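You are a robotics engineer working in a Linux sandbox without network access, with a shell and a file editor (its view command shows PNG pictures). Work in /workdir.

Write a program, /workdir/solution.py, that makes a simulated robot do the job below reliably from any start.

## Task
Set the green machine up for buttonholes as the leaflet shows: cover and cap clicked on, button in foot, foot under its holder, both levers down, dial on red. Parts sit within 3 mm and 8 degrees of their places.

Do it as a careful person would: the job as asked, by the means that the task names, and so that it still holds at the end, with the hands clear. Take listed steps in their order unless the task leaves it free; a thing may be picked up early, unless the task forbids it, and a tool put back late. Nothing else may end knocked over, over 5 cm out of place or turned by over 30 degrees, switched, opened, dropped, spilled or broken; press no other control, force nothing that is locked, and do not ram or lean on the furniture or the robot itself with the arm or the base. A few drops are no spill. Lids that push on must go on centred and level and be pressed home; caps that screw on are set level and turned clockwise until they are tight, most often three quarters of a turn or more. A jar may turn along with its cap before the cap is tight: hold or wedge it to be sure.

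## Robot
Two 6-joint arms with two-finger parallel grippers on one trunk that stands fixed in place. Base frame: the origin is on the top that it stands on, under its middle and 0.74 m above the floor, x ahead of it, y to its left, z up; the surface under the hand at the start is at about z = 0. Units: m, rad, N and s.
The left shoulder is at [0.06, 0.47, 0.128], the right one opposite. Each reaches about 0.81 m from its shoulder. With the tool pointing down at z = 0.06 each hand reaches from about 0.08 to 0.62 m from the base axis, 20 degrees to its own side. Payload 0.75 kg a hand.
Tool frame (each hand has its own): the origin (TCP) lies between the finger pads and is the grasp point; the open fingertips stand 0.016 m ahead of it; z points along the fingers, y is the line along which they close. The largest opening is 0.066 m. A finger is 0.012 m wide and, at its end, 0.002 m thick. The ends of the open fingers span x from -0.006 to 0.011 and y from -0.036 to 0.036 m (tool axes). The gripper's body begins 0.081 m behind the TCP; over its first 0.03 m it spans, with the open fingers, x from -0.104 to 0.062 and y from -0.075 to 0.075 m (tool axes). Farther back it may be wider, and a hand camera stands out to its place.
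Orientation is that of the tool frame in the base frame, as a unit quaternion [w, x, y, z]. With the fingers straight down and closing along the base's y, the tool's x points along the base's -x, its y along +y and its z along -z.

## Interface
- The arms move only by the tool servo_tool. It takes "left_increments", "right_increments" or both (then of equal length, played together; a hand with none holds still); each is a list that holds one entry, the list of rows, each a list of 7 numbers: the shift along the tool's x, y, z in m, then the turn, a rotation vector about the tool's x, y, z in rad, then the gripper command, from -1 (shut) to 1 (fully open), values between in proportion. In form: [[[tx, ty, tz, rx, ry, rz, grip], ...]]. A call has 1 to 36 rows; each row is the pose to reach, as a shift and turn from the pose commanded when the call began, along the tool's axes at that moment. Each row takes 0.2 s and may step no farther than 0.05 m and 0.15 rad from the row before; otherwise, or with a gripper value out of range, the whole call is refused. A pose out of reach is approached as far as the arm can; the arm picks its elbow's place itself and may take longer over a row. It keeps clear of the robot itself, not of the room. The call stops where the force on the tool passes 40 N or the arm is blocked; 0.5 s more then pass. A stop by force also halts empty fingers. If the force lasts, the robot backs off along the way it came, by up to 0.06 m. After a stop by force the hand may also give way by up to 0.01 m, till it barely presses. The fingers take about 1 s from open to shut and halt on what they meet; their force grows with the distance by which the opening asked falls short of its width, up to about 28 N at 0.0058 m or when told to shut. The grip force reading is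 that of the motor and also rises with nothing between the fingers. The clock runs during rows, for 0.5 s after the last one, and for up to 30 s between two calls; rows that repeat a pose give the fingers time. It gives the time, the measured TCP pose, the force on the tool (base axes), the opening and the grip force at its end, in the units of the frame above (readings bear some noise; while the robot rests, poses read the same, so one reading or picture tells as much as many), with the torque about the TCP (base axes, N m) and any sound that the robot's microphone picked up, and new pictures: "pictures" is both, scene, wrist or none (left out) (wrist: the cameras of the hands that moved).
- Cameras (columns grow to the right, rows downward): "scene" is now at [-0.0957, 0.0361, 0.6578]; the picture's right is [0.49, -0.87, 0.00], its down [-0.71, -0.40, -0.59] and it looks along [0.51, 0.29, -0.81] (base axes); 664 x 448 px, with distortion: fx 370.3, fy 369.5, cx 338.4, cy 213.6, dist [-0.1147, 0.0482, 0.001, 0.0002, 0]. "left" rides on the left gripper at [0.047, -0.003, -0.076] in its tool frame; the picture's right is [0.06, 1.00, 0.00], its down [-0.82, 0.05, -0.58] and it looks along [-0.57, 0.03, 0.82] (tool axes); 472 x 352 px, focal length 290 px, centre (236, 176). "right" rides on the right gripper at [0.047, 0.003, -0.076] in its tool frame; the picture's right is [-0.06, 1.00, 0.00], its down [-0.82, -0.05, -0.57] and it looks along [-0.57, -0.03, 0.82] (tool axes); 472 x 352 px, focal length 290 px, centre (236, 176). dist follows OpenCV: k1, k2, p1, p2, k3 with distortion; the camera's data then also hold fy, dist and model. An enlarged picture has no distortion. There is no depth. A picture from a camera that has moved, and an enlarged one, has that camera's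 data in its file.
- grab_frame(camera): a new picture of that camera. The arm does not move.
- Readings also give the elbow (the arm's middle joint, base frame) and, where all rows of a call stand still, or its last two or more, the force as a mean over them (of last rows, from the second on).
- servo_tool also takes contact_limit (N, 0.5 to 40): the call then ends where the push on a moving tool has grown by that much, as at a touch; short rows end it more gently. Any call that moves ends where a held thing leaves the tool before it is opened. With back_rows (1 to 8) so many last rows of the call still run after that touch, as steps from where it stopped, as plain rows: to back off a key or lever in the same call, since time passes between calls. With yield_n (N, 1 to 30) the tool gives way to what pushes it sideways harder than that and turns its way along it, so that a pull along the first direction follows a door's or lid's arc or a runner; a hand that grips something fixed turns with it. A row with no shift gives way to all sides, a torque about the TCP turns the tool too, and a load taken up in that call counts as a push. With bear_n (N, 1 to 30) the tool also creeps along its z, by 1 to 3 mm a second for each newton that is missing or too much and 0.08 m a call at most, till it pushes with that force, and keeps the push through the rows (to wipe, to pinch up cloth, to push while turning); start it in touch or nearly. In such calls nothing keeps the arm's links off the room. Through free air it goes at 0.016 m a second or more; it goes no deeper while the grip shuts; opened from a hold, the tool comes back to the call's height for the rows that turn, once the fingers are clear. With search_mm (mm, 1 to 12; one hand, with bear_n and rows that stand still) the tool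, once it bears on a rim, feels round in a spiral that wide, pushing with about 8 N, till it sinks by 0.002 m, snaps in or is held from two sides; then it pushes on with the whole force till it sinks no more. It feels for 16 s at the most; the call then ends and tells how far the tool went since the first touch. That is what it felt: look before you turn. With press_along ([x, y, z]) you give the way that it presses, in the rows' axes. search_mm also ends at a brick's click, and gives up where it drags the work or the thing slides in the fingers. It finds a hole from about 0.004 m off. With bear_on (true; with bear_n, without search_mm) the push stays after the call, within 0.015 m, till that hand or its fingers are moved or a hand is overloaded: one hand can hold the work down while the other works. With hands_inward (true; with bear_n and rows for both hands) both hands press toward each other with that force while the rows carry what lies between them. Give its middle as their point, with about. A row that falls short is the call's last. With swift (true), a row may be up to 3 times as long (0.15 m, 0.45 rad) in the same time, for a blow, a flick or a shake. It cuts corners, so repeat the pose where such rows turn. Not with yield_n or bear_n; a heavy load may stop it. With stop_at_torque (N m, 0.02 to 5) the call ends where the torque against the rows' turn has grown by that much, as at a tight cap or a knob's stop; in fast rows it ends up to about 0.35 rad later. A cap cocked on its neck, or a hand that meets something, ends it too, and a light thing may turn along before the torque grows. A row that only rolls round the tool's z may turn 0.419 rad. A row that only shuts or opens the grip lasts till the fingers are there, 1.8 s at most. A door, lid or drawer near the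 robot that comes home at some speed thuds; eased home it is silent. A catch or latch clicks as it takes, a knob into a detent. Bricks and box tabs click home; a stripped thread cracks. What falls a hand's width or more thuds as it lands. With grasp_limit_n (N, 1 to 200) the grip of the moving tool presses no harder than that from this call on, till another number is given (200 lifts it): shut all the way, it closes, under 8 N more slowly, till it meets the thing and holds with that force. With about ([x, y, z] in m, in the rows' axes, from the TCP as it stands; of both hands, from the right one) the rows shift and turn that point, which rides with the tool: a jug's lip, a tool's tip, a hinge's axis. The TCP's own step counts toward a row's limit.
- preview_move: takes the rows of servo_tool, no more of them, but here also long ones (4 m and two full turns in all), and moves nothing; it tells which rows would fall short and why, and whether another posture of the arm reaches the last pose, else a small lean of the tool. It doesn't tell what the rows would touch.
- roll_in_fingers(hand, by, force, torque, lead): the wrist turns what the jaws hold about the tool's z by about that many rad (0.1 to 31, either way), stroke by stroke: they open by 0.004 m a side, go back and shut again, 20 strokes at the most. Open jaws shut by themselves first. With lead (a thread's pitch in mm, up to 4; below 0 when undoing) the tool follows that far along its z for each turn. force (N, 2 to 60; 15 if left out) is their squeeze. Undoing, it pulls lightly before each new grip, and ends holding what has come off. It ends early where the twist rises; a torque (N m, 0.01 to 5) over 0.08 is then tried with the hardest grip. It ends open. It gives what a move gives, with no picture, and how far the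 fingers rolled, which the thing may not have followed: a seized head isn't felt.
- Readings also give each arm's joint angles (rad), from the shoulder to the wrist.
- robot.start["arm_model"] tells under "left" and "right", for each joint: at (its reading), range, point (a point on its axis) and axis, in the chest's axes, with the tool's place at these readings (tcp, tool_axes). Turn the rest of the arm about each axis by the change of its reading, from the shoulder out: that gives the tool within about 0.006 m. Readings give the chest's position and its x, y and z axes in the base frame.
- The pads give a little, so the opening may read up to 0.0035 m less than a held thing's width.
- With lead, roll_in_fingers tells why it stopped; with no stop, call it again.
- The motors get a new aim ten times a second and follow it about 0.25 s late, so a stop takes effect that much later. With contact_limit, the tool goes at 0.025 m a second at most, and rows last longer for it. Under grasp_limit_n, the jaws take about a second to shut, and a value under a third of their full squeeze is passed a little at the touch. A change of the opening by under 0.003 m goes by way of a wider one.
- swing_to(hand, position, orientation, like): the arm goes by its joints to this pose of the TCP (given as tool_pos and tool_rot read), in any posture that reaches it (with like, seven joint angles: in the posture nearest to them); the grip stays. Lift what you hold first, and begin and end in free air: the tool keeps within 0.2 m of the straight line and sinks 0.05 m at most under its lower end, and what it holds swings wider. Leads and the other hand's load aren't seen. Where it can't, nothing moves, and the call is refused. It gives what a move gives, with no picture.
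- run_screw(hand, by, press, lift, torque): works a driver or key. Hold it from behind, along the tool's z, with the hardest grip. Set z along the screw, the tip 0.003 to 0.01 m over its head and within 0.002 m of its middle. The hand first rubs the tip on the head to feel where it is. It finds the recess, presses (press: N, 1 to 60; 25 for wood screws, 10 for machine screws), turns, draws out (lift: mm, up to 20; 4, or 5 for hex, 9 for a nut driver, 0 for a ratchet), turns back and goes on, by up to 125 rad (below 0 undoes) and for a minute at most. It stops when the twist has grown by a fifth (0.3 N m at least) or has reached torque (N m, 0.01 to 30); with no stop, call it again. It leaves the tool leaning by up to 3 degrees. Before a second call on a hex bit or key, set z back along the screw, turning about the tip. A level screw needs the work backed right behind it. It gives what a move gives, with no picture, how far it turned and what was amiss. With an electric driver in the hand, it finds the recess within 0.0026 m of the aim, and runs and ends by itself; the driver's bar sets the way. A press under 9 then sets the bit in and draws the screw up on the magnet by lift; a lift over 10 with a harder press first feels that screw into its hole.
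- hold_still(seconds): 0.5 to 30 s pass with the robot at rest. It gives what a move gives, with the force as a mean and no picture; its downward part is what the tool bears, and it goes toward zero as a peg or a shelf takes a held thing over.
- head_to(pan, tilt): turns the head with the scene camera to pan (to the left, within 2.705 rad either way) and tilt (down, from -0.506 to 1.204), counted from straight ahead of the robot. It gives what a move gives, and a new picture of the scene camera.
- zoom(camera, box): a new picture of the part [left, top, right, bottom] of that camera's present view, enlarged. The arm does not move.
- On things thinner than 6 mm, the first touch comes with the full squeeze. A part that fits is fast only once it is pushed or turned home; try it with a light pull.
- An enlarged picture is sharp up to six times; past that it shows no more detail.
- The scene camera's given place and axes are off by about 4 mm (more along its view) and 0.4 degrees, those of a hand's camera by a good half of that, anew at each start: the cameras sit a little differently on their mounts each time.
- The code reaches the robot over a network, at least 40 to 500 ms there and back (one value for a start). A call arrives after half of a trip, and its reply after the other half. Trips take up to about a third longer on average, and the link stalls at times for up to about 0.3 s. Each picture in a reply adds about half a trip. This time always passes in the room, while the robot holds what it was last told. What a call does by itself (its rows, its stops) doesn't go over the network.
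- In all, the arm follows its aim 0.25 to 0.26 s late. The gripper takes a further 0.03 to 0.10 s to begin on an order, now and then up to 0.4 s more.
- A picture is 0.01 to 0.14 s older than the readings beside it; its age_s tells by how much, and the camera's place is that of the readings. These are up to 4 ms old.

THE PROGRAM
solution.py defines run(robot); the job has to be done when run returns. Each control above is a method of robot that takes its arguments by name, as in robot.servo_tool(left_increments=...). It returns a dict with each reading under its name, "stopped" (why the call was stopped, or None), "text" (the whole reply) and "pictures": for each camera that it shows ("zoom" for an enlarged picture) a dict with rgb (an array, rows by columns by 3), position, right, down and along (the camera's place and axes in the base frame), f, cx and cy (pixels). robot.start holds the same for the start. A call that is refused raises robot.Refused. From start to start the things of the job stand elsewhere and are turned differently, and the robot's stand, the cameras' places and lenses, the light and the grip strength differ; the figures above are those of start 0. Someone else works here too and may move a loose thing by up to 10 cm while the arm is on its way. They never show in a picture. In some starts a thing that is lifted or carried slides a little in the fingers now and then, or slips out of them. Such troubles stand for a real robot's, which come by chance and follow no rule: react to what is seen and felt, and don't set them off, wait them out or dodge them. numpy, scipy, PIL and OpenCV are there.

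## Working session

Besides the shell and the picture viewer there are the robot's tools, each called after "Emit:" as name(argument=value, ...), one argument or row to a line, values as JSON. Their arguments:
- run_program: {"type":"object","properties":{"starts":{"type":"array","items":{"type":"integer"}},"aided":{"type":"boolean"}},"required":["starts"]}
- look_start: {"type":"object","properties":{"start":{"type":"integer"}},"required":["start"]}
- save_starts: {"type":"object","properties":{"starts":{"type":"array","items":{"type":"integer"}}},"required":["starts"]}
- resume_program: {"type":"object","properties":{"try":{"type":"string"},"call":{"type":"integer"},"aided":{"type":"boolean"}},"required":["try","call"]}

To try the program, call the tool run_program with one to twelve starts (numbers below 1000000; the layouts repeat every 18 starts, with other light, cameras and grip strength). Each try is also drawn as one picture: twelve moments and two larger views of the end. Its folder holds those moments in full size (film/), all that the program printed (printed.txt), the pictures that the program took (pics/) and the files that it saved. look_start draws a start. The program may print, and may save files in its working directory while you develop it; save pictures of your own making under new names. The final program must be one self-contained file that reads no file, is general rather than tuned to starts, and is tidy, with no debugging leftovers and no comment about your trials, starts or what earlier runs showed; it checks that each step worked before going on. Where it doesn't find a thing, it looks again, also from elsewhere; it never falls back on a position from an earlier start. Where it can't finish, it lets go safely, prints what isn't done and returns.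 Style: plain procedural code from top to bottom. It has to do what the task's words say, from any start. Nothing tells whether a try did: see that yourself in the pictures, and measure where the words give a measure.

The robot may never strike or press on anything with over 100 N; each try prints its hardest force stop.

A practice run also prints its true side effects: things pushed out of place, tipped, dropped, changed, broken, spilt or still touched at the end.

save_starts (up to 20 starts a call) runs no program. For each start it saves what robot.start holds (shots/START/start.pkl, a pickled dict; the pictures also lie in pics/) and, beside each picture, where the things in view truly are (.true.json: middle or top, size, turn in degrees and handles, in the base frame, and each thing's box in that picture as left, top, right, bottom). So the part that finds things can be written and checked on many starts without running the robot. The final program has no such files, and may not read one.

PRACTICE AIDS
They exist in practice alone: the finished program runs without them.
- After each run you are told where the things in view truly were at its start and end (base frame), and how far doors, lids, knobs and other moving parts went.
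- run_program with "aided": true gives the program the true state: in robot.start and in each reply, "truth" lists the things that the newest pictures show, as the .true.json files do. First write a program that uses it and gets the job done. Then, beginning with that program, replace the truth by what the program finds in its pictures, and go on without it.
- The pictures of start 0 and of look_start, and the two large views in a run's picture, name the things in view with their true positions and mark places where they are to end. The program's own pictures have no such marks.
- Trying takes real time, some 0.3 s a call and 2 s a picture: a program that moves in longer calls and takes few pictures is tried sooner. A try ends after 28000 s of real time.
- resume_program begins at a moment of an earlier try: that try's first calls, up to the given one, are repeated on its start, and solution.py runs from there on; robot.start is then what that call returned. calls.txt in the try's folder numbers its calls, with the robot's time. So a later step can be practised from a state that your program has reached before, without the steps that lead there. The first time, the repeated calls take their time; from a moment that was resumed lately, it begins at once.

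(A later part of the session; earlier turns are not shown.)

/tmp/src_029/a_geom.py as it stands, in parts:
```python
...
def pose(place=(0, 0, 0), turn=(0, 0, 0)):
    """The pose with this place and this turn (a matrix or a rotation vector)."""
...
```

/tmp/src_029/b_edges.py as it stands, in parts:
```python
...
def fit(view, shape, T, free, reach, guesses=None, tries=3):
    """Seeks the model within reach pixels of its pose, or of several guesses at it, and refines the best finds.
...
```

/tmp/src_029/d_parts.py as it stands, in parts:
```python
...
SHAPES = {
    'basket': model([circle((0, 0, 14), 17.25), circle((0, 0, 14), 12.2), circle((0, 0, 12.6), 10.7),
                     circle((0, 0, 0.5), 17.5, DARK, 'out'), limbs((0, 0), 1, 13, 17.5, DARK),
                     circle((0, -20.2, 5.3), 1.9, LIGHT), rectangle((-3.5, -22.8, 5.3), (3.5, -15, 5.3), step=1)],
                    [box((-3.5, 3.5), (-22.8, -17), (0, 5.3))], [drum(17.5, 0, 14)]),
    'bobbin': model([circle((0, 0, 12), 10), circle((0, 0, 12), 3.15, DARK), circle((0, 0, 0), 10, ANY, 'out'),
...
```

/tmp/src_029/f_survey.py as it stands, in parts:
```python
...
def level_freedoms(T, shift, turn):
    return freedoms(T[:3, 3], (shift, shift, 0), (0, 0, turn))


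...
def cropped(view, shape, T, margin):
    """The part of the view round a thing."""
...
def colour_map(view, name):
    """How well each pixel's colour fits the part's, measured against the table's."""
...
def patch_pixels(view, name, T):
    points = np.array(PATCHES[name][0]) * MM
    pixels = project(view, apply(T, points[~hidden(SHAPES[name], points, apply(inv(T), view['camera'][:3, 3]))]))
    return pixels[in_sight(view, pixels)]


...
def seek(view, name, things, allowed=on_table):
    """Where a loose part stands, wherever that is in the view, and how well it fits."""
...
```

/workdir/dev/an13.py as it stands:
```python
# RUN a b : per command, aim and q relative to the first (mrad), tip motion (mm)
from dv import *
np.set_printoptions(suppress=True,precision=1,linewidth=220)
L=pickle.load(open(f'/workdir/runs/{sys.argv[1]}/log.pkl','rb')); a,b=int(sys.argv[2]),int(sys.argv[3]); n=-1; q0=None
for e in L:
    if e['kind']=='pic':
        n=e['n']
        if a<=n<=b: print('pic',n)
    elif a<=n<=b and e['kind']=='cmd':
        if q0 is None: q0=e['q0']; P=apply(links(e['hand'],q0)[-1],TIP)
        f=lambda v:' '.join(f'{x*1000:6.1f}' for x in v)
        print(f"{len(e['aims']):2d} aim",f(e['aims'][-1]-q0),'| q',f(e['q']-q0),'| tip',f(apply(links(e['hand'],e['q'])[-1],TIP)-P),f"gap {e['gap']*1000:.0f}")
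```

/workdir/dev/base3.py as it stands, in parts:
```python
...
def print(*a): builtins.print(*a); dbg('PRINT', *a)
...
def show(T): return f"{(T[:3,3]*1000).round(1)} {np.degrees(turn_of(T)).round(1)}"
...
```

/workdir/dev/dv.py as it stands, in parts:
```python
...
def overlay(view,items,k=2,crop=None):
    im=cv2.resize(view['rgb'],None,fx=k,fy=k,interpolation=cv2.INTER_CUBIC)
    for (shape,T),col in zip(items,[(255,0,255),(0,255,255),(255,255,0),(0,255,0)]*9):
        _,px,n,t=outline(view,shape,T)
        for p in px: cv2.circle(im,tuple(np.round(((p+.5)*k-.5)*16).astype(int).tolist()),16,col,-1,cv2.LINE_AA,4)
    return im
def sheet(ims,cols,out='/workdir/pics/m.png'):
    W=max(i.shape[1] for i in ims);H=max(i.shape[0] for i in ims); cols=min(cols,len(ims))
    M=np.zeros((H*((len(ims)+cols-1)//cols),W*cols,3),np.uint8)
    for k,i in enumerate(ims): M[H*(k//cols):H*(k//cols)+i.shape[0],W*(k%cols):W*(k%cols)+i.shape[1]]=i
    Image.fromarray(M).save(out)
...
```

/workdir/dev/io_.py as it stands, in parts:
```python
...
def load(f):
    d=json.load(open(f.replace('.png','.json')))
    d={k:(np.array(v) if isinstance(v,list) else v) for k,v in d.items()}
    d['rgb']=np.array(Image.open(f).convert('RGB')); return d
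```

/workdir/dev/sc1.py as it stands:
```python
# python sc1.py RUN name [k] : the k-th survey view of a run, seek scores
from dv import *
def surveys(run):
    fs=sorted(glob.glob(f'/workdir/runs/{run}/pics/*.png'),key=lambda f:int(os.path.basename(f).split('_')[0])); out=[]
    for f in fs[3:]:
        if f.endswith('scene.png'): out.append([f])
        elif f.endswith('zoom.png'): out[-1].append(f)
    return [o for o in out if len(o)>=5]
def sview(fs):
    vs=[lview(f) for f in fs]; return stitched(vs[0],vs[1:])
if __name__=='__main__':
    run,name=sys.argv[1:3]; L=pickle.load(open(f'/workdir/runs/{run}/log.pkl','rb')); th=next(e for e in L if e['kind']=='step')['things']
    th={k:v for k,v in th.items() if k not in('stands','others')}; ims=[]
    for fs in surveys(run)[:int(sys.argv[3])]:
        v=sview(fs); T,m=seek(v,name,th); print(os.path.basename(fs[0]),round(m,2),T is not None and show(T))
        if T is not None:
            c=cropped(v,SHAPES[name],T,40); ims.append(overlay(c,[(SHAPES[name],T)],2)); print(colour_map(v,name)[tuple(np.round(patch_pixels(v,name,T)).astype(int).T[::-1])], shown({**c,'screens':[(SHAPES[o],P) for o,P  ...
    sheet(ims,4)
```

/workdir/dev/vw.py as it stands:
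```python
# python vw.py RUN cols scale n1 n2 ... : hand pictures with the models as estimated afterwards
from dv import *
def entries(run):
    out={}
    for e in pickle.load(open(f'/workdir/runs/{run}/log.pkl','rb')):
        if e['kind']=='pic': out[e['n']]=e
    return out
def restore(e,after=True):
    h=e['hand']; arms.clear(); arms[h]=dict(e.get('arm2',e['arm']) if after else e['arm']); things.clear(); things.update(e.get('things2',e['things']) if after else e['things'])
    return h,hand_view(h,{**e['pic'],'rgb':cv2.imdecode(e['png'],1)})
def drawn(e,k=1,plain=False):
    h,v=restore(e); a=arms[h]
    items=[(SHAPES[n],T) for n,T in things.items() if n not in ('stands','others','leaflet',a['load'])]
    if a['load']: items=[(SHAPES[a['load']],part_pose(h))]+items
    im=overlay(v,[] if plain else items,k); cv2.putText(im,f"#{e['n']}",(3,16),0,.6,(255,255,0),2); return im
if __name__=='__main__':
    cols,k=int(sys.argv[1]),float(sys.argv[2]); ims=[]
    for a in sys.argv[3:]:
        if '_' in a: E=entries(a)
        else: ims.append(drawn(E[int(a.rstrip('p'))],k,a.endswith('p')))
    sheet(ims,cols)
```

```bash
cd /workdir/dev; cat > sc3.py <<'E'
from sc1 import *
run,name,x,y=sys.argv[1],sys.argv[2],float(sys.argv[3]),float(sys.argv[4])
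L=pickle.load(open(f'/workdir/runs/{run}/log.pkl','rb')); th=next(e for e in L if e['kind']=='step')['things']
th={k:v for k,v in th.items() if k not in('stands','others')}
fs=surveys(run)[0]; v=sview(fs); T0=pose((x,y,0))
T,m=seek(v,name,th); print(m,T is not None and show(T))
c=cropped(v,SHAPES[name],T0,60); T,met=fit(c,SHAPES[name],T0,level_freedoms(T0,0.005,0),20)[:2]; print(met,show(T))
px=np.round(patch_pixels(v,name,T)).astype(int); print(colour_map(v,name)[px[:,1],px[:,0]], v['rgb'][px[:,1],px[:,0]])
sheet([cv2.resize(v['rgb'],None,fx=.7,fy=.7),overlay(c,[(SHAPES[name],T)],3)],2)
E
python sc3.py 030_start33 reel 0.065 0.344
```

```text
0.400691 [ 65.37 338.65   0.  ] [0. 0. 0.]
0.6323403794362348 [ 65.37 338.66   0.  ] [0. 0. 0.]
[0.462 0.386 0.303 0.243 0.374 0.395 0.432 0.526] [[255 151 121]
 [255 155 128]
 [255 157 129]
 [255 159 133]
 [254 152 123]
 [253 150 119]
 [255 150 122]
 [252 145 116]]
```

View /workdir/pics/m.png

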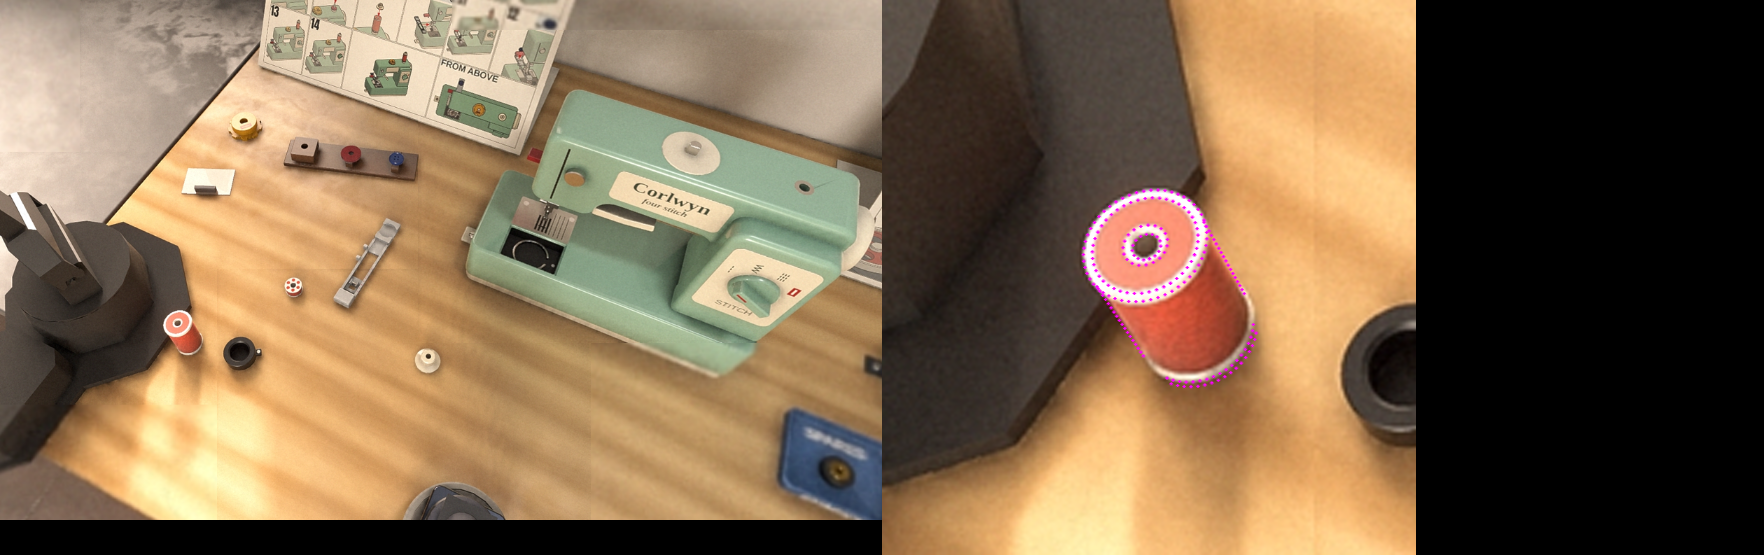

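```bash
cd /workdir/dev; python an13.py 030_start20 25 26 | head -48; python vw.py 3 1.3 030_start20 25p 26p 27p 26 27 29; grep -h -B4 "seat cover" ../runs/02[18]*/detail.txt ../runs/030*/detail.txt | grep "over \|down\|seat cover\|stirred" | cut -c1-150 | paste - - | sed 's/  */ /g' | cut -c1-190
```

```text
pic 25
 4 aim   -2.0   -0.5    7.5   -1.9  -11.2    7.7 | q    0.1    0.9    2.7    1.1   -6.6    8.7 | tip   -0.0   -0.6   -1.2 gap 27
 3 aim  -10.4    1.9   -5.4   17.6   -0.7  -12.1 | q   -9.2    1.8    0.3   18.1    1.3   -5.6 | tip   -1.1   -1.9    1.1 gap 27
 4 aim   -4.6    1.9   -5.4   19.1    0.9  -13.1 | q   -4.7    1.8   -0.6   18.1    3.2   -5.0 | tip    0.9   -0.7    1.4 gap 27
 4 aim   -7.5    1.9   -5.4    1.2   -4.3   -2.5 | q   -4.9    3.0   -1.3   10.9    3.4   -5.6 | tip   -0.3   -0.7    0.2 gap 27
 4 aim   -8.4    1.9   -5.4   12.5   -6.6   -0.6 | q   -4.7    5.4   -6.4   12.9   -2.4    1.1 | tip    0.4   -3.4    0.8 gap 27
 4 aim   -9.2    1.9   -5.4   -2.1    4.4   -0.6 | q   -6.2    4.9   -5.9    1.8    6.6    1.4 | tip   -2.0   -1.5   -0.3 gap 27
 5 aim   -9.2   18.2   -5.4   -2.1    4.4   -0.6 | q   -7.6   13.3   -6.2    2.3    6.3   -8.2 | tip   -2.6   -1.6   -4.1 gap 27
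 1 aim   -9.2   18.2   -5.4   -2.1    4.4   -0.6 | q  -10.0   16.1   -7.7    9.5    9.2   -7.6 | tip   -2.4   -1.9   -4.2 gap 31
 7 aim   -9.2  -22.1   -5.4   -2.1    4.4   -0.6 | q  -10.0    7.6   -7.5    4.2   11.0   -0.5 | tip   -3.2   -1.8   -0.8 gap 31
 5 aim   -9.2  -23.4   -5.4   -2.1    4.4   -0.6 | q   -9.7    6.7   -7.8    2.4   11.8   -0.6 | tip   -3.3   -1.7   -0.4 gap 31
 5 aim   -9.2  -23.6   -5.4   -2.1    4.4   -0.6 | q   -9.8    6.9   -9.7    2.5   11.3   -0.1 | tip   -3.2   -2.4    0.0 gap 31
 8 aim  -60.2  -66.4  -43.0  -27.7   99.0   15.5 | q  -60.6  -38.1  -35.5  -16.8  102.6    7.1 | tip  -26.0   -2.5   27.8 gap 31
pic 26
 1 aim  -60.2  -66.4  -43.0  -27.7   99.0   15.5 | q  -61.3  -41.0  -35.8  -15.6  101.2   10.0 | tip  -26.1   -3.2   29.3 gap 6
 7 aim   28.4    7.9  -41.3   -1.3    2.5   49.2 | q   24.5    8.9  -33.8    2.2   17.3   46.8 | tip   13.4    0.4    6.3 gap 6
 3 aim   30.4   15.9  -16.1    1.4  -21.9   19.3 | q   28.8   14.0  -19.8    3.8  -19.0   16.7 | tip   14.4   -2.1   -0.5 gap 6
 4 aim   28.2   15.9  -16.1   -8.4  -14.4   26.2 | q   29.2   14.3  -18.3   -0.7  -16.7   21.0 | tip   13.7   -1.1   -1.6 gap 6
 5 aim   25.7   36.9   -2.3   14.8  -37.8    4.3 | q   25.5   20.4   -8.6   25.0  -27.9   11.6 | tip   15.2   -1.5   -4.7 gap 6
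 6 aim   28.2   47.1    6.4   15.1  -52.4   -9.5 | q   25.4   24.7   -7.7   37.9  -38.4  -10.6 | tip   17.0   -3.3   -5.7 gap 6
 7 aim   28.2   57.7   14.5   22.2  -66.8  -23.5 | q   23.9   25.0   -4.3   46.1  -46.9  -23.5 | tip   17.3   -4.6   -6.0 gap 6
 8 aim   28.2   70.3   23.1   30.7  -82.9  -39.5 | q   19.9   26.4   -0.7   61.3  -56.2  -44.5 | tip   17.4   -6.6   -6.1 gap 6
 5 aim   28.2  -13.5  -32.5   -5.0   -4.0   34.1 | q   25.5   11.7  -25.8   -1.1   -3.8   31.2 | tip   12.7   -1.5    2.0 gap 6
 6 aim  -23.3  -61.1  -43.1  -23.2   70.5   32.1 | q  -23.0  -30.3  -41.3  -16.7   74.2   30.6 | tip   -9.5   -1.9   25.6 gap 6
 1 aim  -23.3  -61.1  -43.1  -23.2   70.5   32.1 | q  -23.2  -30.7  -42.1  -17.0   74.2   30.6 | tip   -9.5   -2.2   26.0 gap 6
 6 aim   28.2    9.8  -30.1   -3.7    2.3   45.7 | q   23.3   10.6  -39.0    1.1   12.4   41.1 | tip   13.1   -2.3    6.9 gap 6
 3 aim   31.4   16.1  -14.7    0.1  -17.2   28.7 | q   27.5   18.7  -28.1    2.2   -6.3   33.2 | tip   14.2   -1.9   -0.3 gap 6
 5 aim   26.3   32.3    7.4   15.1  -45.7   -2.7 | q   25.1   24.2  -11.4   26.8  -28.6   -3.4 | tip   15.5   -2.3   -5.5 gap 5
 6 aim   30.4   42.6   16.1   17.6  -60.3  -16.6 | q   24.6   22.0   -3.0   38.8  -44.5  -20.0 | tip   16.4   -3.6   -5.7 gap 5
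 7 aim   30.4   53.2   24.2   24.8  -74.7  -30.5 | q   23.3   18.9    6.2   49.2  -59.4  -35.5 | tip   16.6   -4.8   -6.0 gap 5
 8 aim   30.4   65.7   32.8   33.2  -90.9  -46.6 | q   21.2   19.7    8.7   59.3  -70.6  -48.4 | tip   16.9   -7.0   -6.1 gap 5
 5 aim   30.4  -15.8  -26.8   -2.4   -8.7   33.8 | q   25.0   12.2  -21.2    7.6   -6.0   29.9 | tip   13.5   -0.8    1.3 gap 6
 6 aim  -22.7  -63.4  -37.4  -20.6   65.7   25.0 | q  -23.4  -37.5  -26.3   -9.3   64.4   29.6 | tip   -9.3   -0.2   25.2 gap 6
 1 aim  -22.7  -63.4  -37.4  -20.6   65.7   25.0 | q  -23.4  -38.0  -26.9   -9.6   64.9   28.8 | tip   -9.3   -0.3   25.6 gap 6
 6 aim   30.4    5.3  -44.9   -3.4   -2.8   45.4 | q   27.1    8.0  -39.1   -0.3    5.1   42.5 | tip   14.6   -3.1    8.0 gap 6
 3 aim   27.2   14.2  -10.2    1.8  -15.0   22.1 | q   27.3   14.3  -21.1    0.2   -5.8   23.3 | tip   13.2   -0.0   -0.5 gap 6
 4 aim   27.2   14.2  -10.2    5.4  -19.9   28.1 | q   27.0   19.3  -21.4    6.0   -5.6   23.4 | tip   14.0    0.1   -2.2 gap 6
 3 aim   26.1   -9.7  -29.3   -6.4  -19.9   31.7 | q   26.4   17.6  -22.8    2.8  -10.8   27.5 | tip   13.4   -1.7   -1.3 gap 6
 5 aim   26.2   34.8    4.9   17.5  -43.9    0.5 | q   25.5   24.0   -9.6   28.8  -31.1    0.3 | tip   15.8   -2.3   -5.7 gap 5
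 5 aim   29.9   45.1   13.6   14.9  -58.5  -13.3 | q   24.7   22.6   -4.2   35.9  -42.5  -18.2 | tip   16.1   -3.5   -6.0 gap 5
 7 aim   29.9   55.7   21.7   22.0  -72.9  -27.3 | q   23.3   21.2    1.4   46.5  -54.8  -34.3 | tip   16.6   -5.0   -5.9 gap 5
 8 aim   29.9   68.2   30.3   30.5  -89.1  -43.4 | q   20.8   20.4    7.6   58.9  -69.0  -49.2 | tip   16.7   -7.0   -6.1 gap 5
 5 aim   29.9  -11.6  -31.5   -5.2   -3.6   33.3 | q   27.5   17.8  -26.8   -2.8   -0.9   30.8 | tip   13.3   -0.4   -0.8 gap 6
 6 aim  -22.7  -59.3  -42.1  -23.4   70.8   28.3 | q  -23.0  -29.0  -37.3  -19.7   74.6   31.8 | tip  -10.2   -0.7   23.4 gap 6
33 aim 1317.8 -828.3  -56.9 -660.6  775.5 -1460.0 | q 1316.7 -819.3  -60.9 -662.9  772.5 -1456.0 | tip   -5.2  428.1  267.3 gap 6
31 aim  -70.5  -59.6  -26.7  -13.8  105.4    0.3 | q  -75.9  -57.7  -37.2   -8.5  116.6   -0.2 | tip  -31.1   -3.5   38.5 gap 40
 over [ 0.1 -0.3 4.3] tilt 0.3	 down [-0.2 0.5 0. ] tilt 1.1
 #26 seat cover met 0.92 [-0.1 -0.1 0.2] [ 0.1 -0.2 -0.1] seat [296.8 37.7 69.8] truth [297. 37.6] z71 yaw0 tilt0	 over [ 0.1 -0.4 8.6] tilt 0.5
 down [ 0.5 -0. -0.1] tilt 1.0	 #31 seat cover met 0.92 [ 0.1 -0.1 0.1] [ 0.2 0.2 -0. ] seat [301.9 35.9 69.8] truth [302.1 35.8] z71 yaw0 tilt0
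 over [-0.3 -0.1 3.3] tilt 0.4	 down [ 0.2 -0.4 -0.4] tilt 0.5
 #27 seat cover met 0.83 [-0.1 -0.1 0.4] [ 0.1 0. -0.1] seat [306.3 31.5 69.8] truth [306.5 31.4] z71 yaw0 tilt0	 over [ 0.3 -0.1 3.8] tilt 0.2
 down [ 0.2 0.3 -0.2] tilt 0.7	 #26 seat cover met 0.85 [-0.1 0. 0.4] [ 0.1 -0.2 -0.2] seat [361.8 32. 69.8] truth [362. 31.9] z71 yaw0 tilt0
 over [-0.2 -0.7 4. ] tilt 0.1	 down [ 0.3 0.2 -0. ] tilt 0.8
 #41 seat cover met 0.86 [ 0.1 -0.2 0.1] [ 0.2 -0.2 -0.2] seat [356.5 74.7 69.8] truth [356.7 74.6] z71 yaw0 tilt0	 over [-0.6 -1.5 7. ] tilt 0.9
 down [-0.1 -0.2 0.3] tilt 0.3	 #28 seat cover met 0.93 [ 0. -0.2 0.1] [0.2 0. 0.1] seat [299.1 37.3 69.8] truth [299.3 37.2] z71 yaw0 tilt0
 over [ 0.5 -0.4 5.7] tilt 0.2	 down [-0.1 -0.7 1. ] tilt 0.3
 #26 seat cover mets [0.78, 0.89] [-0.2 -0. 0.4] [-0. -0.5 0.1] seat [297.2 35.4 69.8] truth [297.4 34.3] z71 yaw0 tilt0	 over [ 0.3 -0.4 8.4] tilt 0.3
 down [ 0.8 0.2 -0.2] tilt 0.8	 #65 seat cover mets [0.75, 0.89] [ 0. -0.2 0.2] [ 0.3 0.2 -0.1] seat [353.3 78.3 69.8] truth [353.5 78.2] z71 yaw0 tilt0
 over [-0.5 0.4 3.9] tilt 0.3	 down [-0.2 -0.2 0.1] tilt 0.5
 #26 seat cover mets [0.74, 0.89] [-0.1 0. 0.3] [ 0.1 0.2 -0.1] seat [297.4 30.9 69.8] truth [297.6 30.8] z71 yaw0 tilt0	 over [-0.3 0.2 7.4] tilt 0.5
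 down [ 0.3 0.2 -0.2] tilt 0.9	 #33 seat cover mets [0.73, 0.85] [-0. -0.1 0.3] [0.3 0.1 0.3] seat [309.2 33. 69.8] truth [309.4 31.9] z71 yaw0 tilt0
 over [-0. -0.2 5.1] tilt 0.2	 down [-0. -0.5 -0.2] tilt 0.7
 #35 seat cover mets [0.7, 0.89] [ 0.1 -0.1 0.1] [ 0. -0.4 -0. ] seat [300.1 34.8 69.8] truth [300.3 33.7] z71 yaw0 tilt0	 over [ 0.1 -0.3 7.7] tilt 0.3
 down [-0.5 0.6 0.5] tilt 1.2	 #26 seat cover mets [0.77, 0.88] [-0.1 -0.1 0.4] [ 0.4 -0.2 -0.2] seat [307.4 33.7 69.8] truth [307.6 33.6] z71 yaw-1 tilt0
 over [-0.1 -0.4 3.6] tilt 0.2	 down [ 0.2 0.4 -0.6] tilt 0.8
 #26 seat cover mets [0.78, 0.89] [ 0.1 -0.1 0.1] [ 0.2 0.1 -0.2] seat [303.9 32. 69.8] truth [304.1 31.9] z71 yaw0 tilt0	 over [-0.9 -1. 11.1] tilt 0.1
 down [ 0.2 -0.7 0.7] tilt 1.2	 #42 seat cover mets [0.7, 0.74] [ 0. -0.1 0.2] [0.1 0. 0.2] seat [297.7 34.6 69.8] truth [297.9 33.5] z71 yaw0 tilt0
 over [-0.1 -0.4 4.9] tilt 0.4	 down [0.3 0.3 0.6] tilt 1.0
 #28 seat cover mets [0.75, 0.89] [-0. -0.1 0.4] [ 0.2 0.7 -0.2] seat [359.6 79.8 69.8] truth [359.8 79.7] z71 yaw0 tilt0	 over [-0.5 -0.5 3.5] tilt 0.3
 down [ 0.6 -0.3 -0.3] tilt 0.2	 #23 seat cover mets [0.74, 0.84] [ 0. -0.1 0.2] [ 0.1 -0.3 0.2] seat [303.3 27.5 69.8] truth [303.5 26.4] z71 yaw0 tilt0
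 over [ 0.4 -0.6 5.8] tilt 0.7	 down [ 0. -0. 0.4] tilt 0.9
 #23 seat cover mets [0.73, 0.81] [-0.1 -0.1 0.3] [ 0.1 -0.3 0.3] seat [303.6 39.3 69.8] truth [303.8 38.2] z71 yaw0 tilt0	 over [-0.3 -0.8 2.9] tilt 0.1
 down [ 0.4 0.1 -0.4] tilt 0.4	 #21 seat cover mets [0.74, 0.9] [ 0.1 -0. 0.1] [0.2 0. 0.1] seat [299. 26.9 69.8] truth [299.2 26.8] z71 yaw0 tilt0
 over [ 0.2 -0.5 5.4] tilt 0.0	 down [-0.1 0.6 0.4] tilt 0.7
 #27 seat cover mets [0.75, 0.88] [-0.2 -0.1 0.5] [-0.1 -0.2 -0.2] seat [310.8 33.2 69.8] truth [311. 33.1] z71 yaw0 tilt0	 over [-1.3 -0.2 4.4] tilt 0.9
 down [-2. -0.2 0.5] tilt 1.0	 #26 seat cover mets [0.71, 0.69] [-1.4 -0.1 0.3] [ 0.4 0.1 -0.2] seat [299.9 32.5 69.8] truth [298.1 31.4] z71 yaw1 tilt1
 over [-0.3 -0.1 5. ] tilt 0.2	 down [-0.3 0.7 1.1] tilt 0.9
 #32 seat cover mets [0.76, 0.91] [ 0.2 -0.2 -0.1] [ 0.1 0.1 -0.1] seat [302.4 30.9 69.8] truth [302.6 30.8] z71 yaw0 tilt0	 over [-0.3 -0.2 5.2] tilt 0.9
 down [ 0. 0.6 -0. ] tilt 0.3	 #36 seat cover mets [0.79, 0.86] [-0.2 0. 0.5] [ 0.1 -0.2 0. ] seat [354.6 80.3 69.8] truth [354.8 80.2] z71 yaw0 tilt0
 over [-0.2 -0.2 5. ] tilt 0.6	 down [ 0.4 -0.2 -0.1] tilt 0.9
 #27 seat cover mets [0.78, 0.84] [ 0.1 -0.1 0.3] [ 0.1 0.8 -0.1] seat [301.5 32.1 69.8] truth [301.7 32. ] z71 yaw0 tilt0	 over [ 0.6 -0.2 5.1] tilt 0.0
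 down [ 0.8 -0.6 -0.1] tilt 0.2	 #32 seat cover mets [0.75, 0.84] [-0.2 -0.1 0.4] [ 0.5 -0.1 0. ] seat [297.3 23.6 69.8] truth [297.5 22.5] z71 yaw-1 tilt0
 over [-0.2 -0.1 3.4] tilt 0.0	 down [-0.3 0.5 0.1] tilt 0.6
 #31 seat cover mets [0.77, 0.9] [ 0.2 -0.2 -0.1] [ 0.3 0.7 -0.2] seat [305.2 31.2 69.8] truth [305.4 31.1] z71 yaw-1 tilt0	 over [-0. -0.5 3.5] tilt 0.4
 down [ 0.7 -0.6 -0.6] tilt 0.6	 #44 seat cover mets [0.7, 0.84] [ 0.3 -0.3 -0.3] [ 0.2 -0.5 0.6] seat [304.2 30.1 69.8] truth [304.4 29. ] z71 yaw1 tilt0
 over [-0.1 -0.8 11.2] tilt 0.4	 down [0.3 0.3 0.4] tilt 1.1
 #26 seat cover mets [0.72, 0.89] [ 0.2 -0.2 -0.2] [ 0.3 0.1 -0. ] seat [346.1 30.9 69.8] truth [346.3 30.8] z71 yaw-1 tilt0	 over [ 0.4 -0.5 6.4] tilt 0.6
 down [ 0.1 -0.4 0.2] tilt 0.7	 #37 seat cover mets [0.72, 0.77] [-0.1 -0.1 0.5] [ 0.3 -0.8 0.3] seat [302.7 33.2 69.8] truth [302.9 32.1] z71 yaw0 tilt0
 over [ 0.2 -0.7 6. ] tilt 0.2	 down [ 0.2 -0.2 0.3] tilt 0.7
 #24 seat cover mets [0.74, 0.81] [-0.1 -0.1 0.5] [ 0.2 -0.3 0.4] seat [303.6 39.3 69.8] truth [303.8 38.2] z71 yaw0 tilt0	Traceback (most recent call last):
  File "/workdir/dev/vw.py", line 20, in <module>
    else: ims.append(drawn(E[int(a.rstrip('p'))],k,a.endswith('p')))
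                     ~~~~~^^^^^^^^^^^^^^^^^^^^^^^^^^^^^^^^^^^^^^^^^
  File "/workdir/dev/vw.py", line 12, in drawn
    h,v=restore(e); a=arms[h]
        ~~~~~~~^^^
  File "/workdir/dev/vw.py", line 10, in restore
    return h,hand_view(h,{**e['pic'],'rgb':cv2.imdecode(e['png'],1)})
             ~~~~~~~~~^^^^^^^^^^^^^^^^^^^^^^^^^^^^^^^^^^^^^^^^^^^^^^^
  File "/workdir/src/i_look.py", line 25, in hand_view
    if arm['mount_met'] < 0.85 and arm['grip'] == 1 and not done:
       ~~~^^^^^^^^^^^^^
KeyError: 'mount_met'
```

View /workdir/pics/m.png

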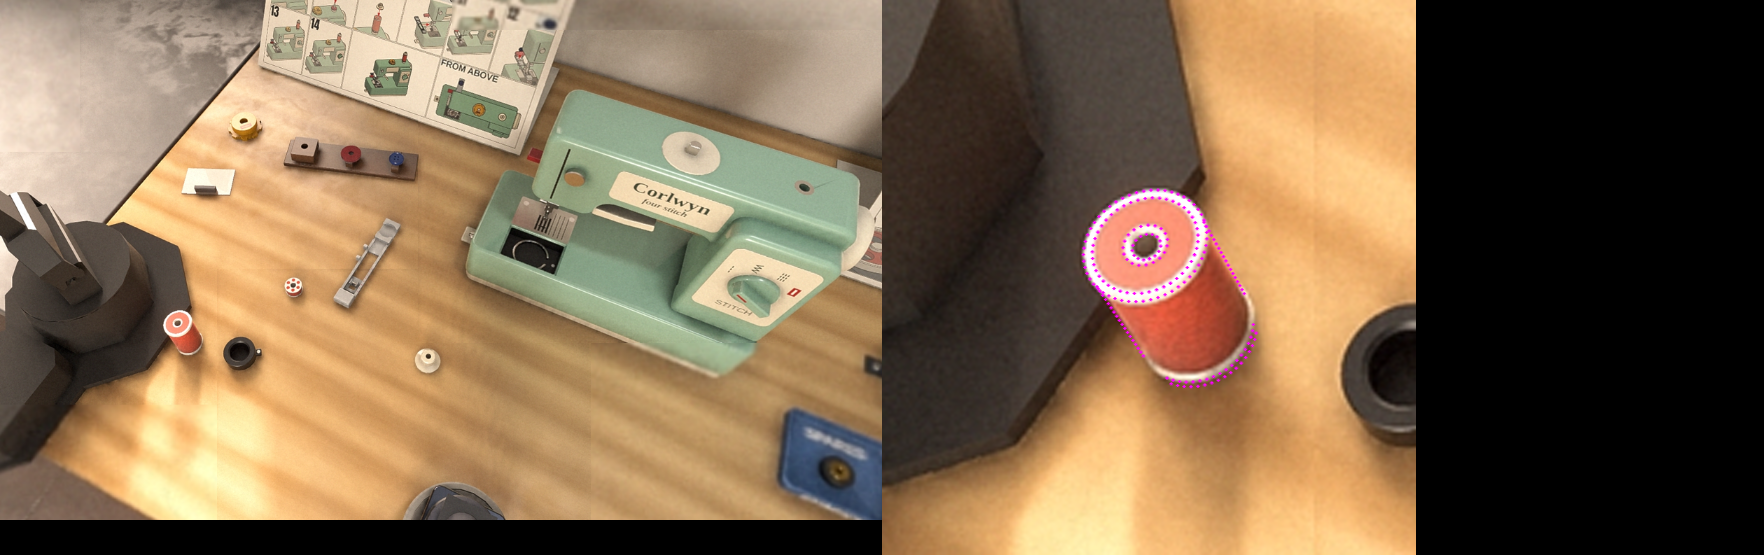

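```bash
cd /workdir/dev; sed -i "s/arms\[h\]=dict(e.get('arm2',e\['arm'\]) if after else e\['arm'\]);/arms[h]={'barred':[],**(e.get('arm2',e['arm']) if after else e['arm']),'mount_met':1};/" vw.py; python vw.py 3 1.3 030_start20 26p 27p 29p 26 27 29
```

```text
(no output)
```

View /workdir/pics/m.png

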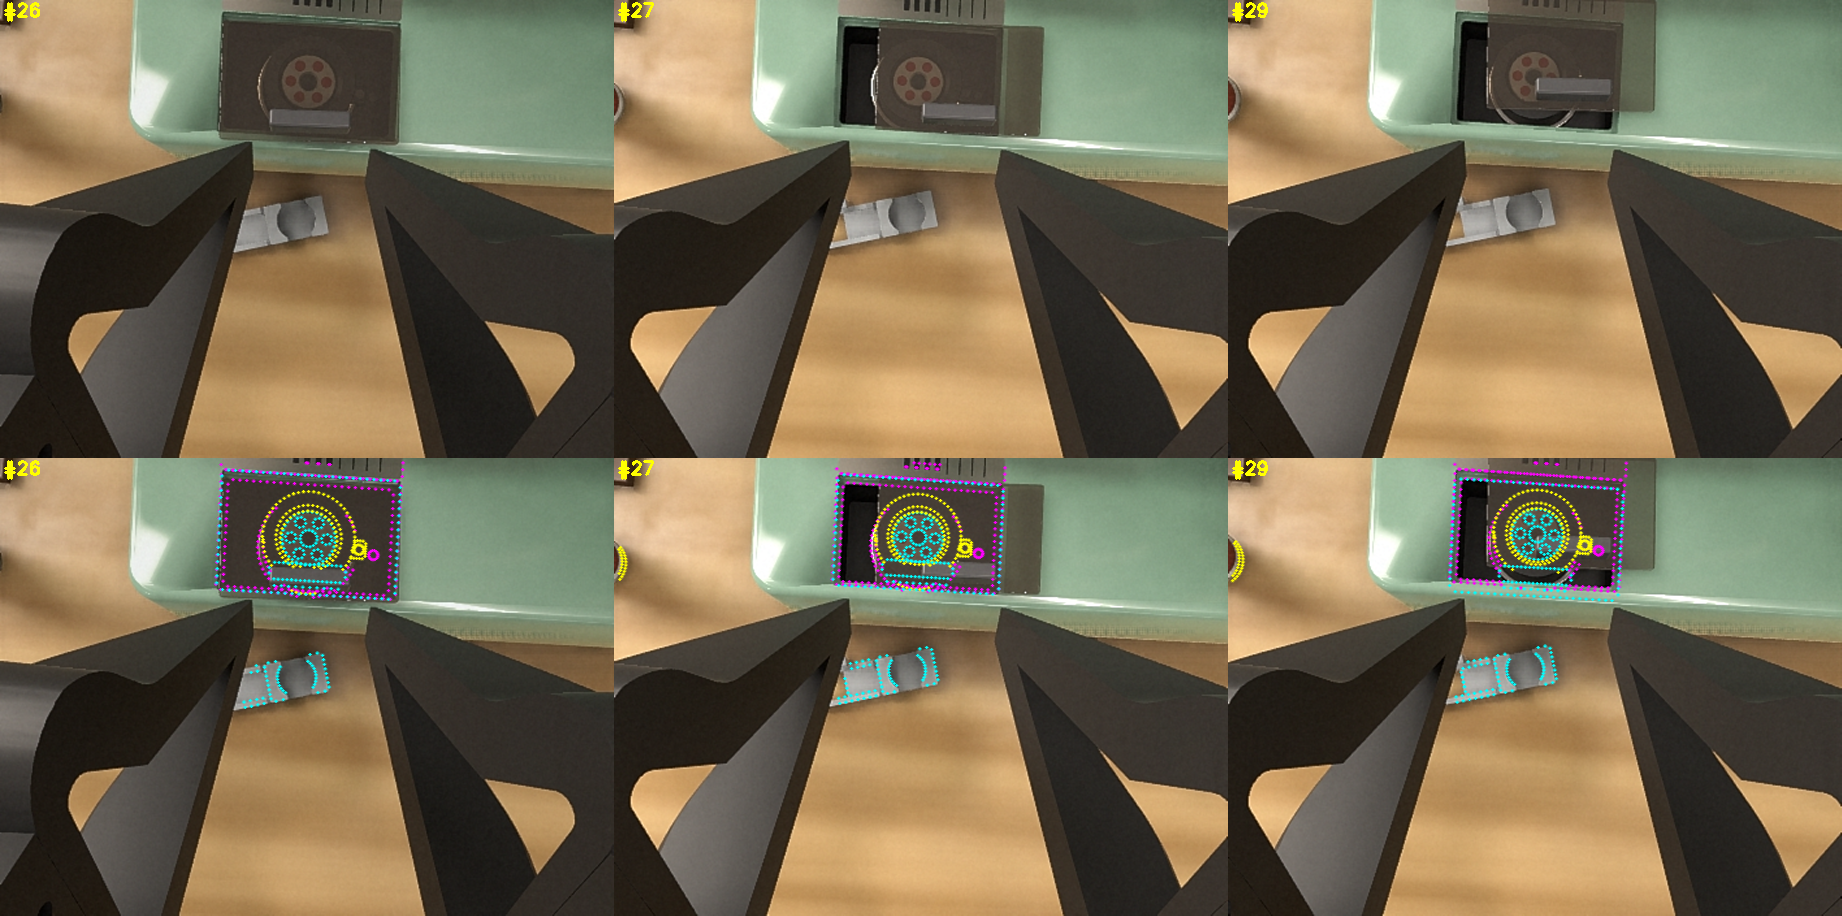

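```bash
cd /workdir; awk '/== reel/,/== cap/' runs/030_start23/detail.txt | cut -c1-200; awk '/== felt/,/== reel/' runs/030_start21/detail.txt | cut -c1-200 | head -12;  awk '/== cap/,/== foot/' runs/030_start7/detail.txt | cut -c1-200 | head -24
```

```text
== reel call 418
  #71 sight reel 0.85 tool [-0.1  0.  -0.1] 0.0 at [246.3 325.2   0. ] 0 truth [244.8 324.2] z0 yaw-123 tilt0
  #72 sight reel 0.82 tool [ 0.  -0.2  0.4] 0.0 at [246.7 325.4   0. ] 0 truth [244.8 324.2] z0 yaw-123 tilt0
  #73 feel 0.86 gap 28.5 d [-0.5  0.7 -0.8] [ 0.3 -0.1  0. ] at [249.  325.1  32.8] yaw0 tilt1.4 truth [246.8 324.2] z33 yaw-123 tilt1
  took reel ('left', False) lean -12
  #74 feel 0.80 gap 28.5 d [-0.  0. -0.] [-0. -0. -0.] at [187.8 -29.5  29.4] yaw-0 tilt0.6 truth [186.8 -30.8] z29 yaw-124 tilt1
  over [190.3 -31.5   1.8] tilt 0.4
  down [191.5 -31.    0.1] tilt 0.5
  release [191.5 -31.    0.1] tilt 0.5
  #75 sight reel 0.86 tool [ 0.6  0.4 -0.7] 0.2 at [191.2 -31.2   0. ] -0 truth [190.8 -32.8] z0 yaw-124 tilt0
  #76 sight reel 0.78 tool [0.1 0.2 0.1] 0.0 at [191.1 -31.7   0. ] -0 truth [190.8 -32.8] z0 yaw-124 tilt0
  #77 sight reel 0.76 tool [-0.   0.2  1. ] 0.1 at [191.1 -32.    0. ] -0 truth [190.8 -32.8] z0 yaw-124 tilt0
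  #78 feel 0.68 gap 28.5 d [-0.4 -0.1 -0.3] [-0.   0.4 -0. ] at [191.9 -29.1  32.9] yaw0 tilt0.9 truth [191.8 -29.8] z33 yaw-124 tilt1
  took reel ('right', True) lean -24
  #79 feel 0.84 gap 28.5 d [-0.7 -0.   1. ] [-0.   0.2 -0. ] at [ 380.1 -141.9  335. ] yaw-180 tilt0.8 truth [ 382.8 -143.8] z336 yaw56 tilt0
  #79 sight machine 0.67 tool [ 1.  -0.9 -0.7] 0.4 
PRINT reel: the reel lies askew in the fingers
  #80 feel 0.83 gap 28.5 d [ 0.  0. -0.] [-0.  0. -0.] at [ 381.1 -143.   334.3] yaw180 tilt0.7 truth [ 382.8 -143.8] z336 yaw56 tilt0
  #81 feel 0.73 gap 28.5 d [ 0.4 -0.  -0.5] [0. 0. 0.] at [188.9 178.9  30.8] yaw-150 tilt0.2 truth [186.8 177.2] z33 yaw86 tilt1
  over [191.9 178.9   3.9] tilt 0.3
  down [191.4 177.9  -1.8] tilt 0.4
  release [191.4 177.9  -1.8] tilt 0.4
  #82 sight reel 0.79 tool [0.2 0.4 1.8] 0.2 at [191.2 177.7   0. ] -150 truth [188.8 176.2] z0 yaw86 tilt0
  #83 sight reel 0.79 tool [-0.  0. -0.] 0.0 at [191.3 177.4   0. ] -150 truth [188.8 176.2] z0 yaw86 tilt0
  #84 sight reel 0.76 tool [-0. -0. -0.] 0.0 at [191.3 177.6   0. ] -150 truth [188.8 176.2] z0 yaw86 tilt0
  #85 feel 0.76 gap 28.5 d [-0.5 -0.2  0.5] [-0.   0.5 -0. ] at [190.5 180.1  29. ] yaw-150 tilt1.2 truth [187.8 178.2] z29 yaw86 tilt0
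  took reel ('right', True) lean -25
  #86 feel 0.82 gap 28.5 d [-0.2  0.1 -0.4] [ 0.  -0.2  0. ] at [ 377.2 -145.7  331. ] yaw180 tilt0.8 truth [ 378.8 -145.8] z330 yaw56 tilt1
  #86 sight machine 0.57 tool [-0.7  0.1 -0.4] 0.2 
PRINT reel: the reel lies askew in the fingers
  #87 feel 0.83 gap 28.5 d [-0.  0. -0.] [-0. -0. -0.] at [ 376.4 -145.7  330.6] yaw180 tilt1.0 truth [ 378.8 -145.8] z330 yaw55 tilt2
  #88 feel 0.73 gap 28.5 d [ 0.2 -0.1  0.4] [-0.   0.2 -0. ] at [191.1 181.8  27.2] yaw-150 tilt0.2 truth [188.8 180.2] z27 yaw85 tilt1
  over [189.5 178.3   3.8] tilt 0.3
  down [188.2 178.5   2.5] tilt 0.6
  release [188.2 178.5   2.5] tilt 0.6
  #89 sight reel 0.77 tool [ 0.1  0.2 -0.1] 0.0 at [189.8 176.3   0. ] -150 truth [187.8 175.2] z0 yaw86 tilt0
  #90 sight machine 0.97 tool [-1.3  1.6  0.6] 0.5 
  #91 sight machine 0.77 tool [ 1.1 -0.2 -0.5] 0.3 
  #92 sight machine 0.57 tool [0. 0. 0.] 0.0 
  #93 sight machine 0.87 tool [-0.5 -1.7 -1.4] 0.7 
  #94 sight machine 0.75 tool [ 0.7  0.9 -0.1] 0.4 
  #95 sight reel 0.80 tool [0.5 0.  1.3] 0.1 at [189.7 177.9   0. ] -150 truth [187.8 175.2] z0 yaw86 tilt0
  #96 sight reel 0.88 tool [0.  0.  0.1] 0.0 at [189.8 177.9   0. ] -150 truth [187.8 175.2] z0 yaw86 tilt0
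  #97 feel 0.85 gap 28.3 d [-0.2 -0.3  0.1] [-0.1  0.1 -0. ] at [187.9 177.8  24.5] yaw-149 tilt0.6 truth [186.8 176.2] z25 yaw85 tilt0
  took reel ('right', True) lean -32
  #98 feel 0.84 gap 28.3 d [-0.  -0.  -0.1] [-0. -0.  0.] at [ 363.1 -126.9  331.8] yaw150 tilt0.3 truth [ 364.8 -127.8] z332 yaw25 tilt1
  #98 sight machine 0.60 tool [-0.2 -0.2 -2.2] 0.5 
  #99 feel 0.84 gap 28.3 d [-0. -0. -0.] [ 0. -0.  0.] at [ 397.2 -106.8  315.8] yaw150 tilt0.1 truth [ 398.8 -107.8] z318 yaw25 tilt1
  #99 sight machine 0.69 tool [ 0.4 -0.1 -0.5] 0.0 
  over [ 0.2 -0.1 69.6] tilt 0.4
  down [ 1.1  0.8 62.9] tilt 0.6
  stirred [-1.  -0.7 59.7] tilt 0.6
  release [ 0.5  0.2 -2.2] tilt 0.3
  #100 sight machine 0.69 tool [0.2 0.3 0.1] 0.1 
  #100 seat reel mets [0.69, 0.68] [-0.5 -0.4  0. ] [-0.  -0.2 -0. ] seat [ 400.6 -109.9  248.6] truth [ 402.8 -110.8] z250 yaw25 tilt0
== cap call 585
== felt call 272
  #50 sight felt 0.46 tool [0. 0. 0.] 0.0 at [383.5 344.    0. ] 0 truth [373.6 338.8] z14 yaw3 tilt0
  find [('felt', [373.0, 339.0, 14.0])]
  #50 sight felt 0.77 tool [-0.   0.  -0.1] 0.0 at [372.8 339.1  14. ] 0 truth [373.6 338.8] z14 yaw3 tilt0
  #51 sight rest 0.52 tool [ 0.1 -0.  -0. ] 0.1 at [372.7 339.2   0. ] 3 truth [373.6 338.8] z0 yaw3 tilt0
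  #51 sight felt 0.73 tool [-0.1 -0.1  0.1] 0.0 at [373.4 339.2  14. ] 0 truth [373.6 338.8] z14 yaw3 tilt0
PRINT MOVED button during felt t=552.3 from [378. 278.  17.] -87.0 to [394. 280.  17.] -76.0 tilt 0
PRINT MOVED rest during felt t=552.3 from [375. 340.  10.] -87.0 to [383. 342.  10.] -72.0 tilt 0
  #52 feel 0.62 gap 26.6 d [-1.7 -0.1 -0.6] [-0.   0.1  0. ] at [375.4 340.9  47.9] yaw-0 tilt1.4 truth [376.6 340.8] z47 yaw3 tilt1
  took felt ('left', False) lean 0
  #53 feel 0.50 gap 26.3 d [0.1 0.2 2.1] [ 0.2  0.2 -0. ] at [193.7 -31.3  29. ] yaw90 tilt1.0 truth [192.6 -32.2] z28 yaw95 tilt1
  over [189.7 -28.    4.7] tilt 0.6
== cap call 396
  #65 sight cap 0.66 tool [-1.3  0.2 -2.2] 0.4 at [438.6 251.5   0. ] 0 truth [437.8 253.2] z0 yaw-8 tilt0
  #66 sight cap 0.66 tool [ 0.   0.  -1.4] 0.0 at [438.2 251.8   0. ] 0 truth [437.8 253.2] z0 yaw-8 tilt0
  #67 feel 0.71 gap 14.6 d [-0.1  0.  -0.4] [ 0.  -0.2  0. ] at [438.5 251.6  30. ] yaw0 tilt0.5 truth [437.8 252.2] z30 yaw-9 tilt0
  took cap ('left', False) lean -12
  #68 feel 0.72 gap 14.6 d [ 0.1  0.1 -0.2] [-0.  -0.1 -0. ] at [192.1 -30.6  33.7] yaw0 tilt0.7 truth [191.8 -30.8] z35 yaw-10 tilt1
  over [189.1 -29.1   4.4] tilt 0.4
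  down [188.2 -28.1  -0.9] tilt 0.9
  release [188.2 -28.1  -0.9] tilt 0.9
  #69 sight cap 0.69 tool [0.1 0.1 0.8] 0.0 at [188.4 -28.5   0. ] -0 truth [187.8 -27.8] z0 yaw-10 tilt0
  #70 sight cap 0.83 tool [ 0.6 -0.4 -0.2] 0.1 at [187.3 -27.8   0. ] -0 truth [187.8 -27.8] z0 yaw-10 tilt0
  #71 sight cap 0.75 tool [-0.  -0.1 -0.2] 0.1 at [187.2 -28.    0. ] -0 truth [187.8 -27.8] z0 yaw-10 tilt0
  #72 sight cap 0.81 tool [-0.8  0.5  0. ] 0.1 at [189.1 -29.5   0. ] -0 truth [189.8 -29.8] z0 yaw-20 tilt0
  #73 sight cap 0.72 tool [ 0.1 -0.1  0. ] 0.0 at [189.  -29.4   0. ] -0 truth [189.8 -29.8] z0 yaw-20 tilt0
  #74 sight cap 0.82 tool [-0.6  0.2 -0.1] 0.1 at [190.3 -30.1   0. ] -0 truth [191.8 -30.8] z0 yaw-19 tilt0
  #75 sight cap 0.74 tool [-0.  -0.  -0.1] 0.0 at [190.3 -30.3   0. ] -0 truth [191.8 -30.8] z0 yaw-19 tilt0
  #76 sight cap 0.81 tool [-0.3 -0.1  0.1] 0.1 at [191.2 -30.2   0. ] -0 truth [193.8 -30.8] z0 yaw-19 tilt0
  #77 sight cap 0.79 tool [-0.1 -0.2  0. ] 0.1 at [191.4 -30.3   0. ] -0 truth [193.8 -30.8] z0 yaw-19 tilt0
  #78 sight cap 0.84 tool [-0.5 -0.  -0. ] 0.1 at [192.7 -30.2   0. ] -0 truth [195.8 -30.8] z0 yaw-18 tilt0
  #79 sight cap 0.81 tool [-0.  -0.1  0. ] 0.1 at [192.6 -30.1   0. ] -0 truth [195.8 -30.8] z0 yaw-18 tilt0
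  #80 sight cap 0.83 tool [-0.2  0.   0.1] 0.1 at [193.  -30.4   0. ] -0 truth [195.8 -30.8] z0 yaw-18 tilt0
  #81 sight cap 0.76 tool [-0.1 -0.1 -0. ] 0.1 at [193.2 -30.4   0. ] -0 truth [195.8 -30.8] z0 yaw-18 tilt0
PRINT cap: the cap could not be taken
  #82 sight cap 0.85 tool [ 0.   0.  -0.1] 0.1 at [192.6 -30.7   0. ] -0 truth [195.8 -30.8] z0 yaw-18 tilt0
```

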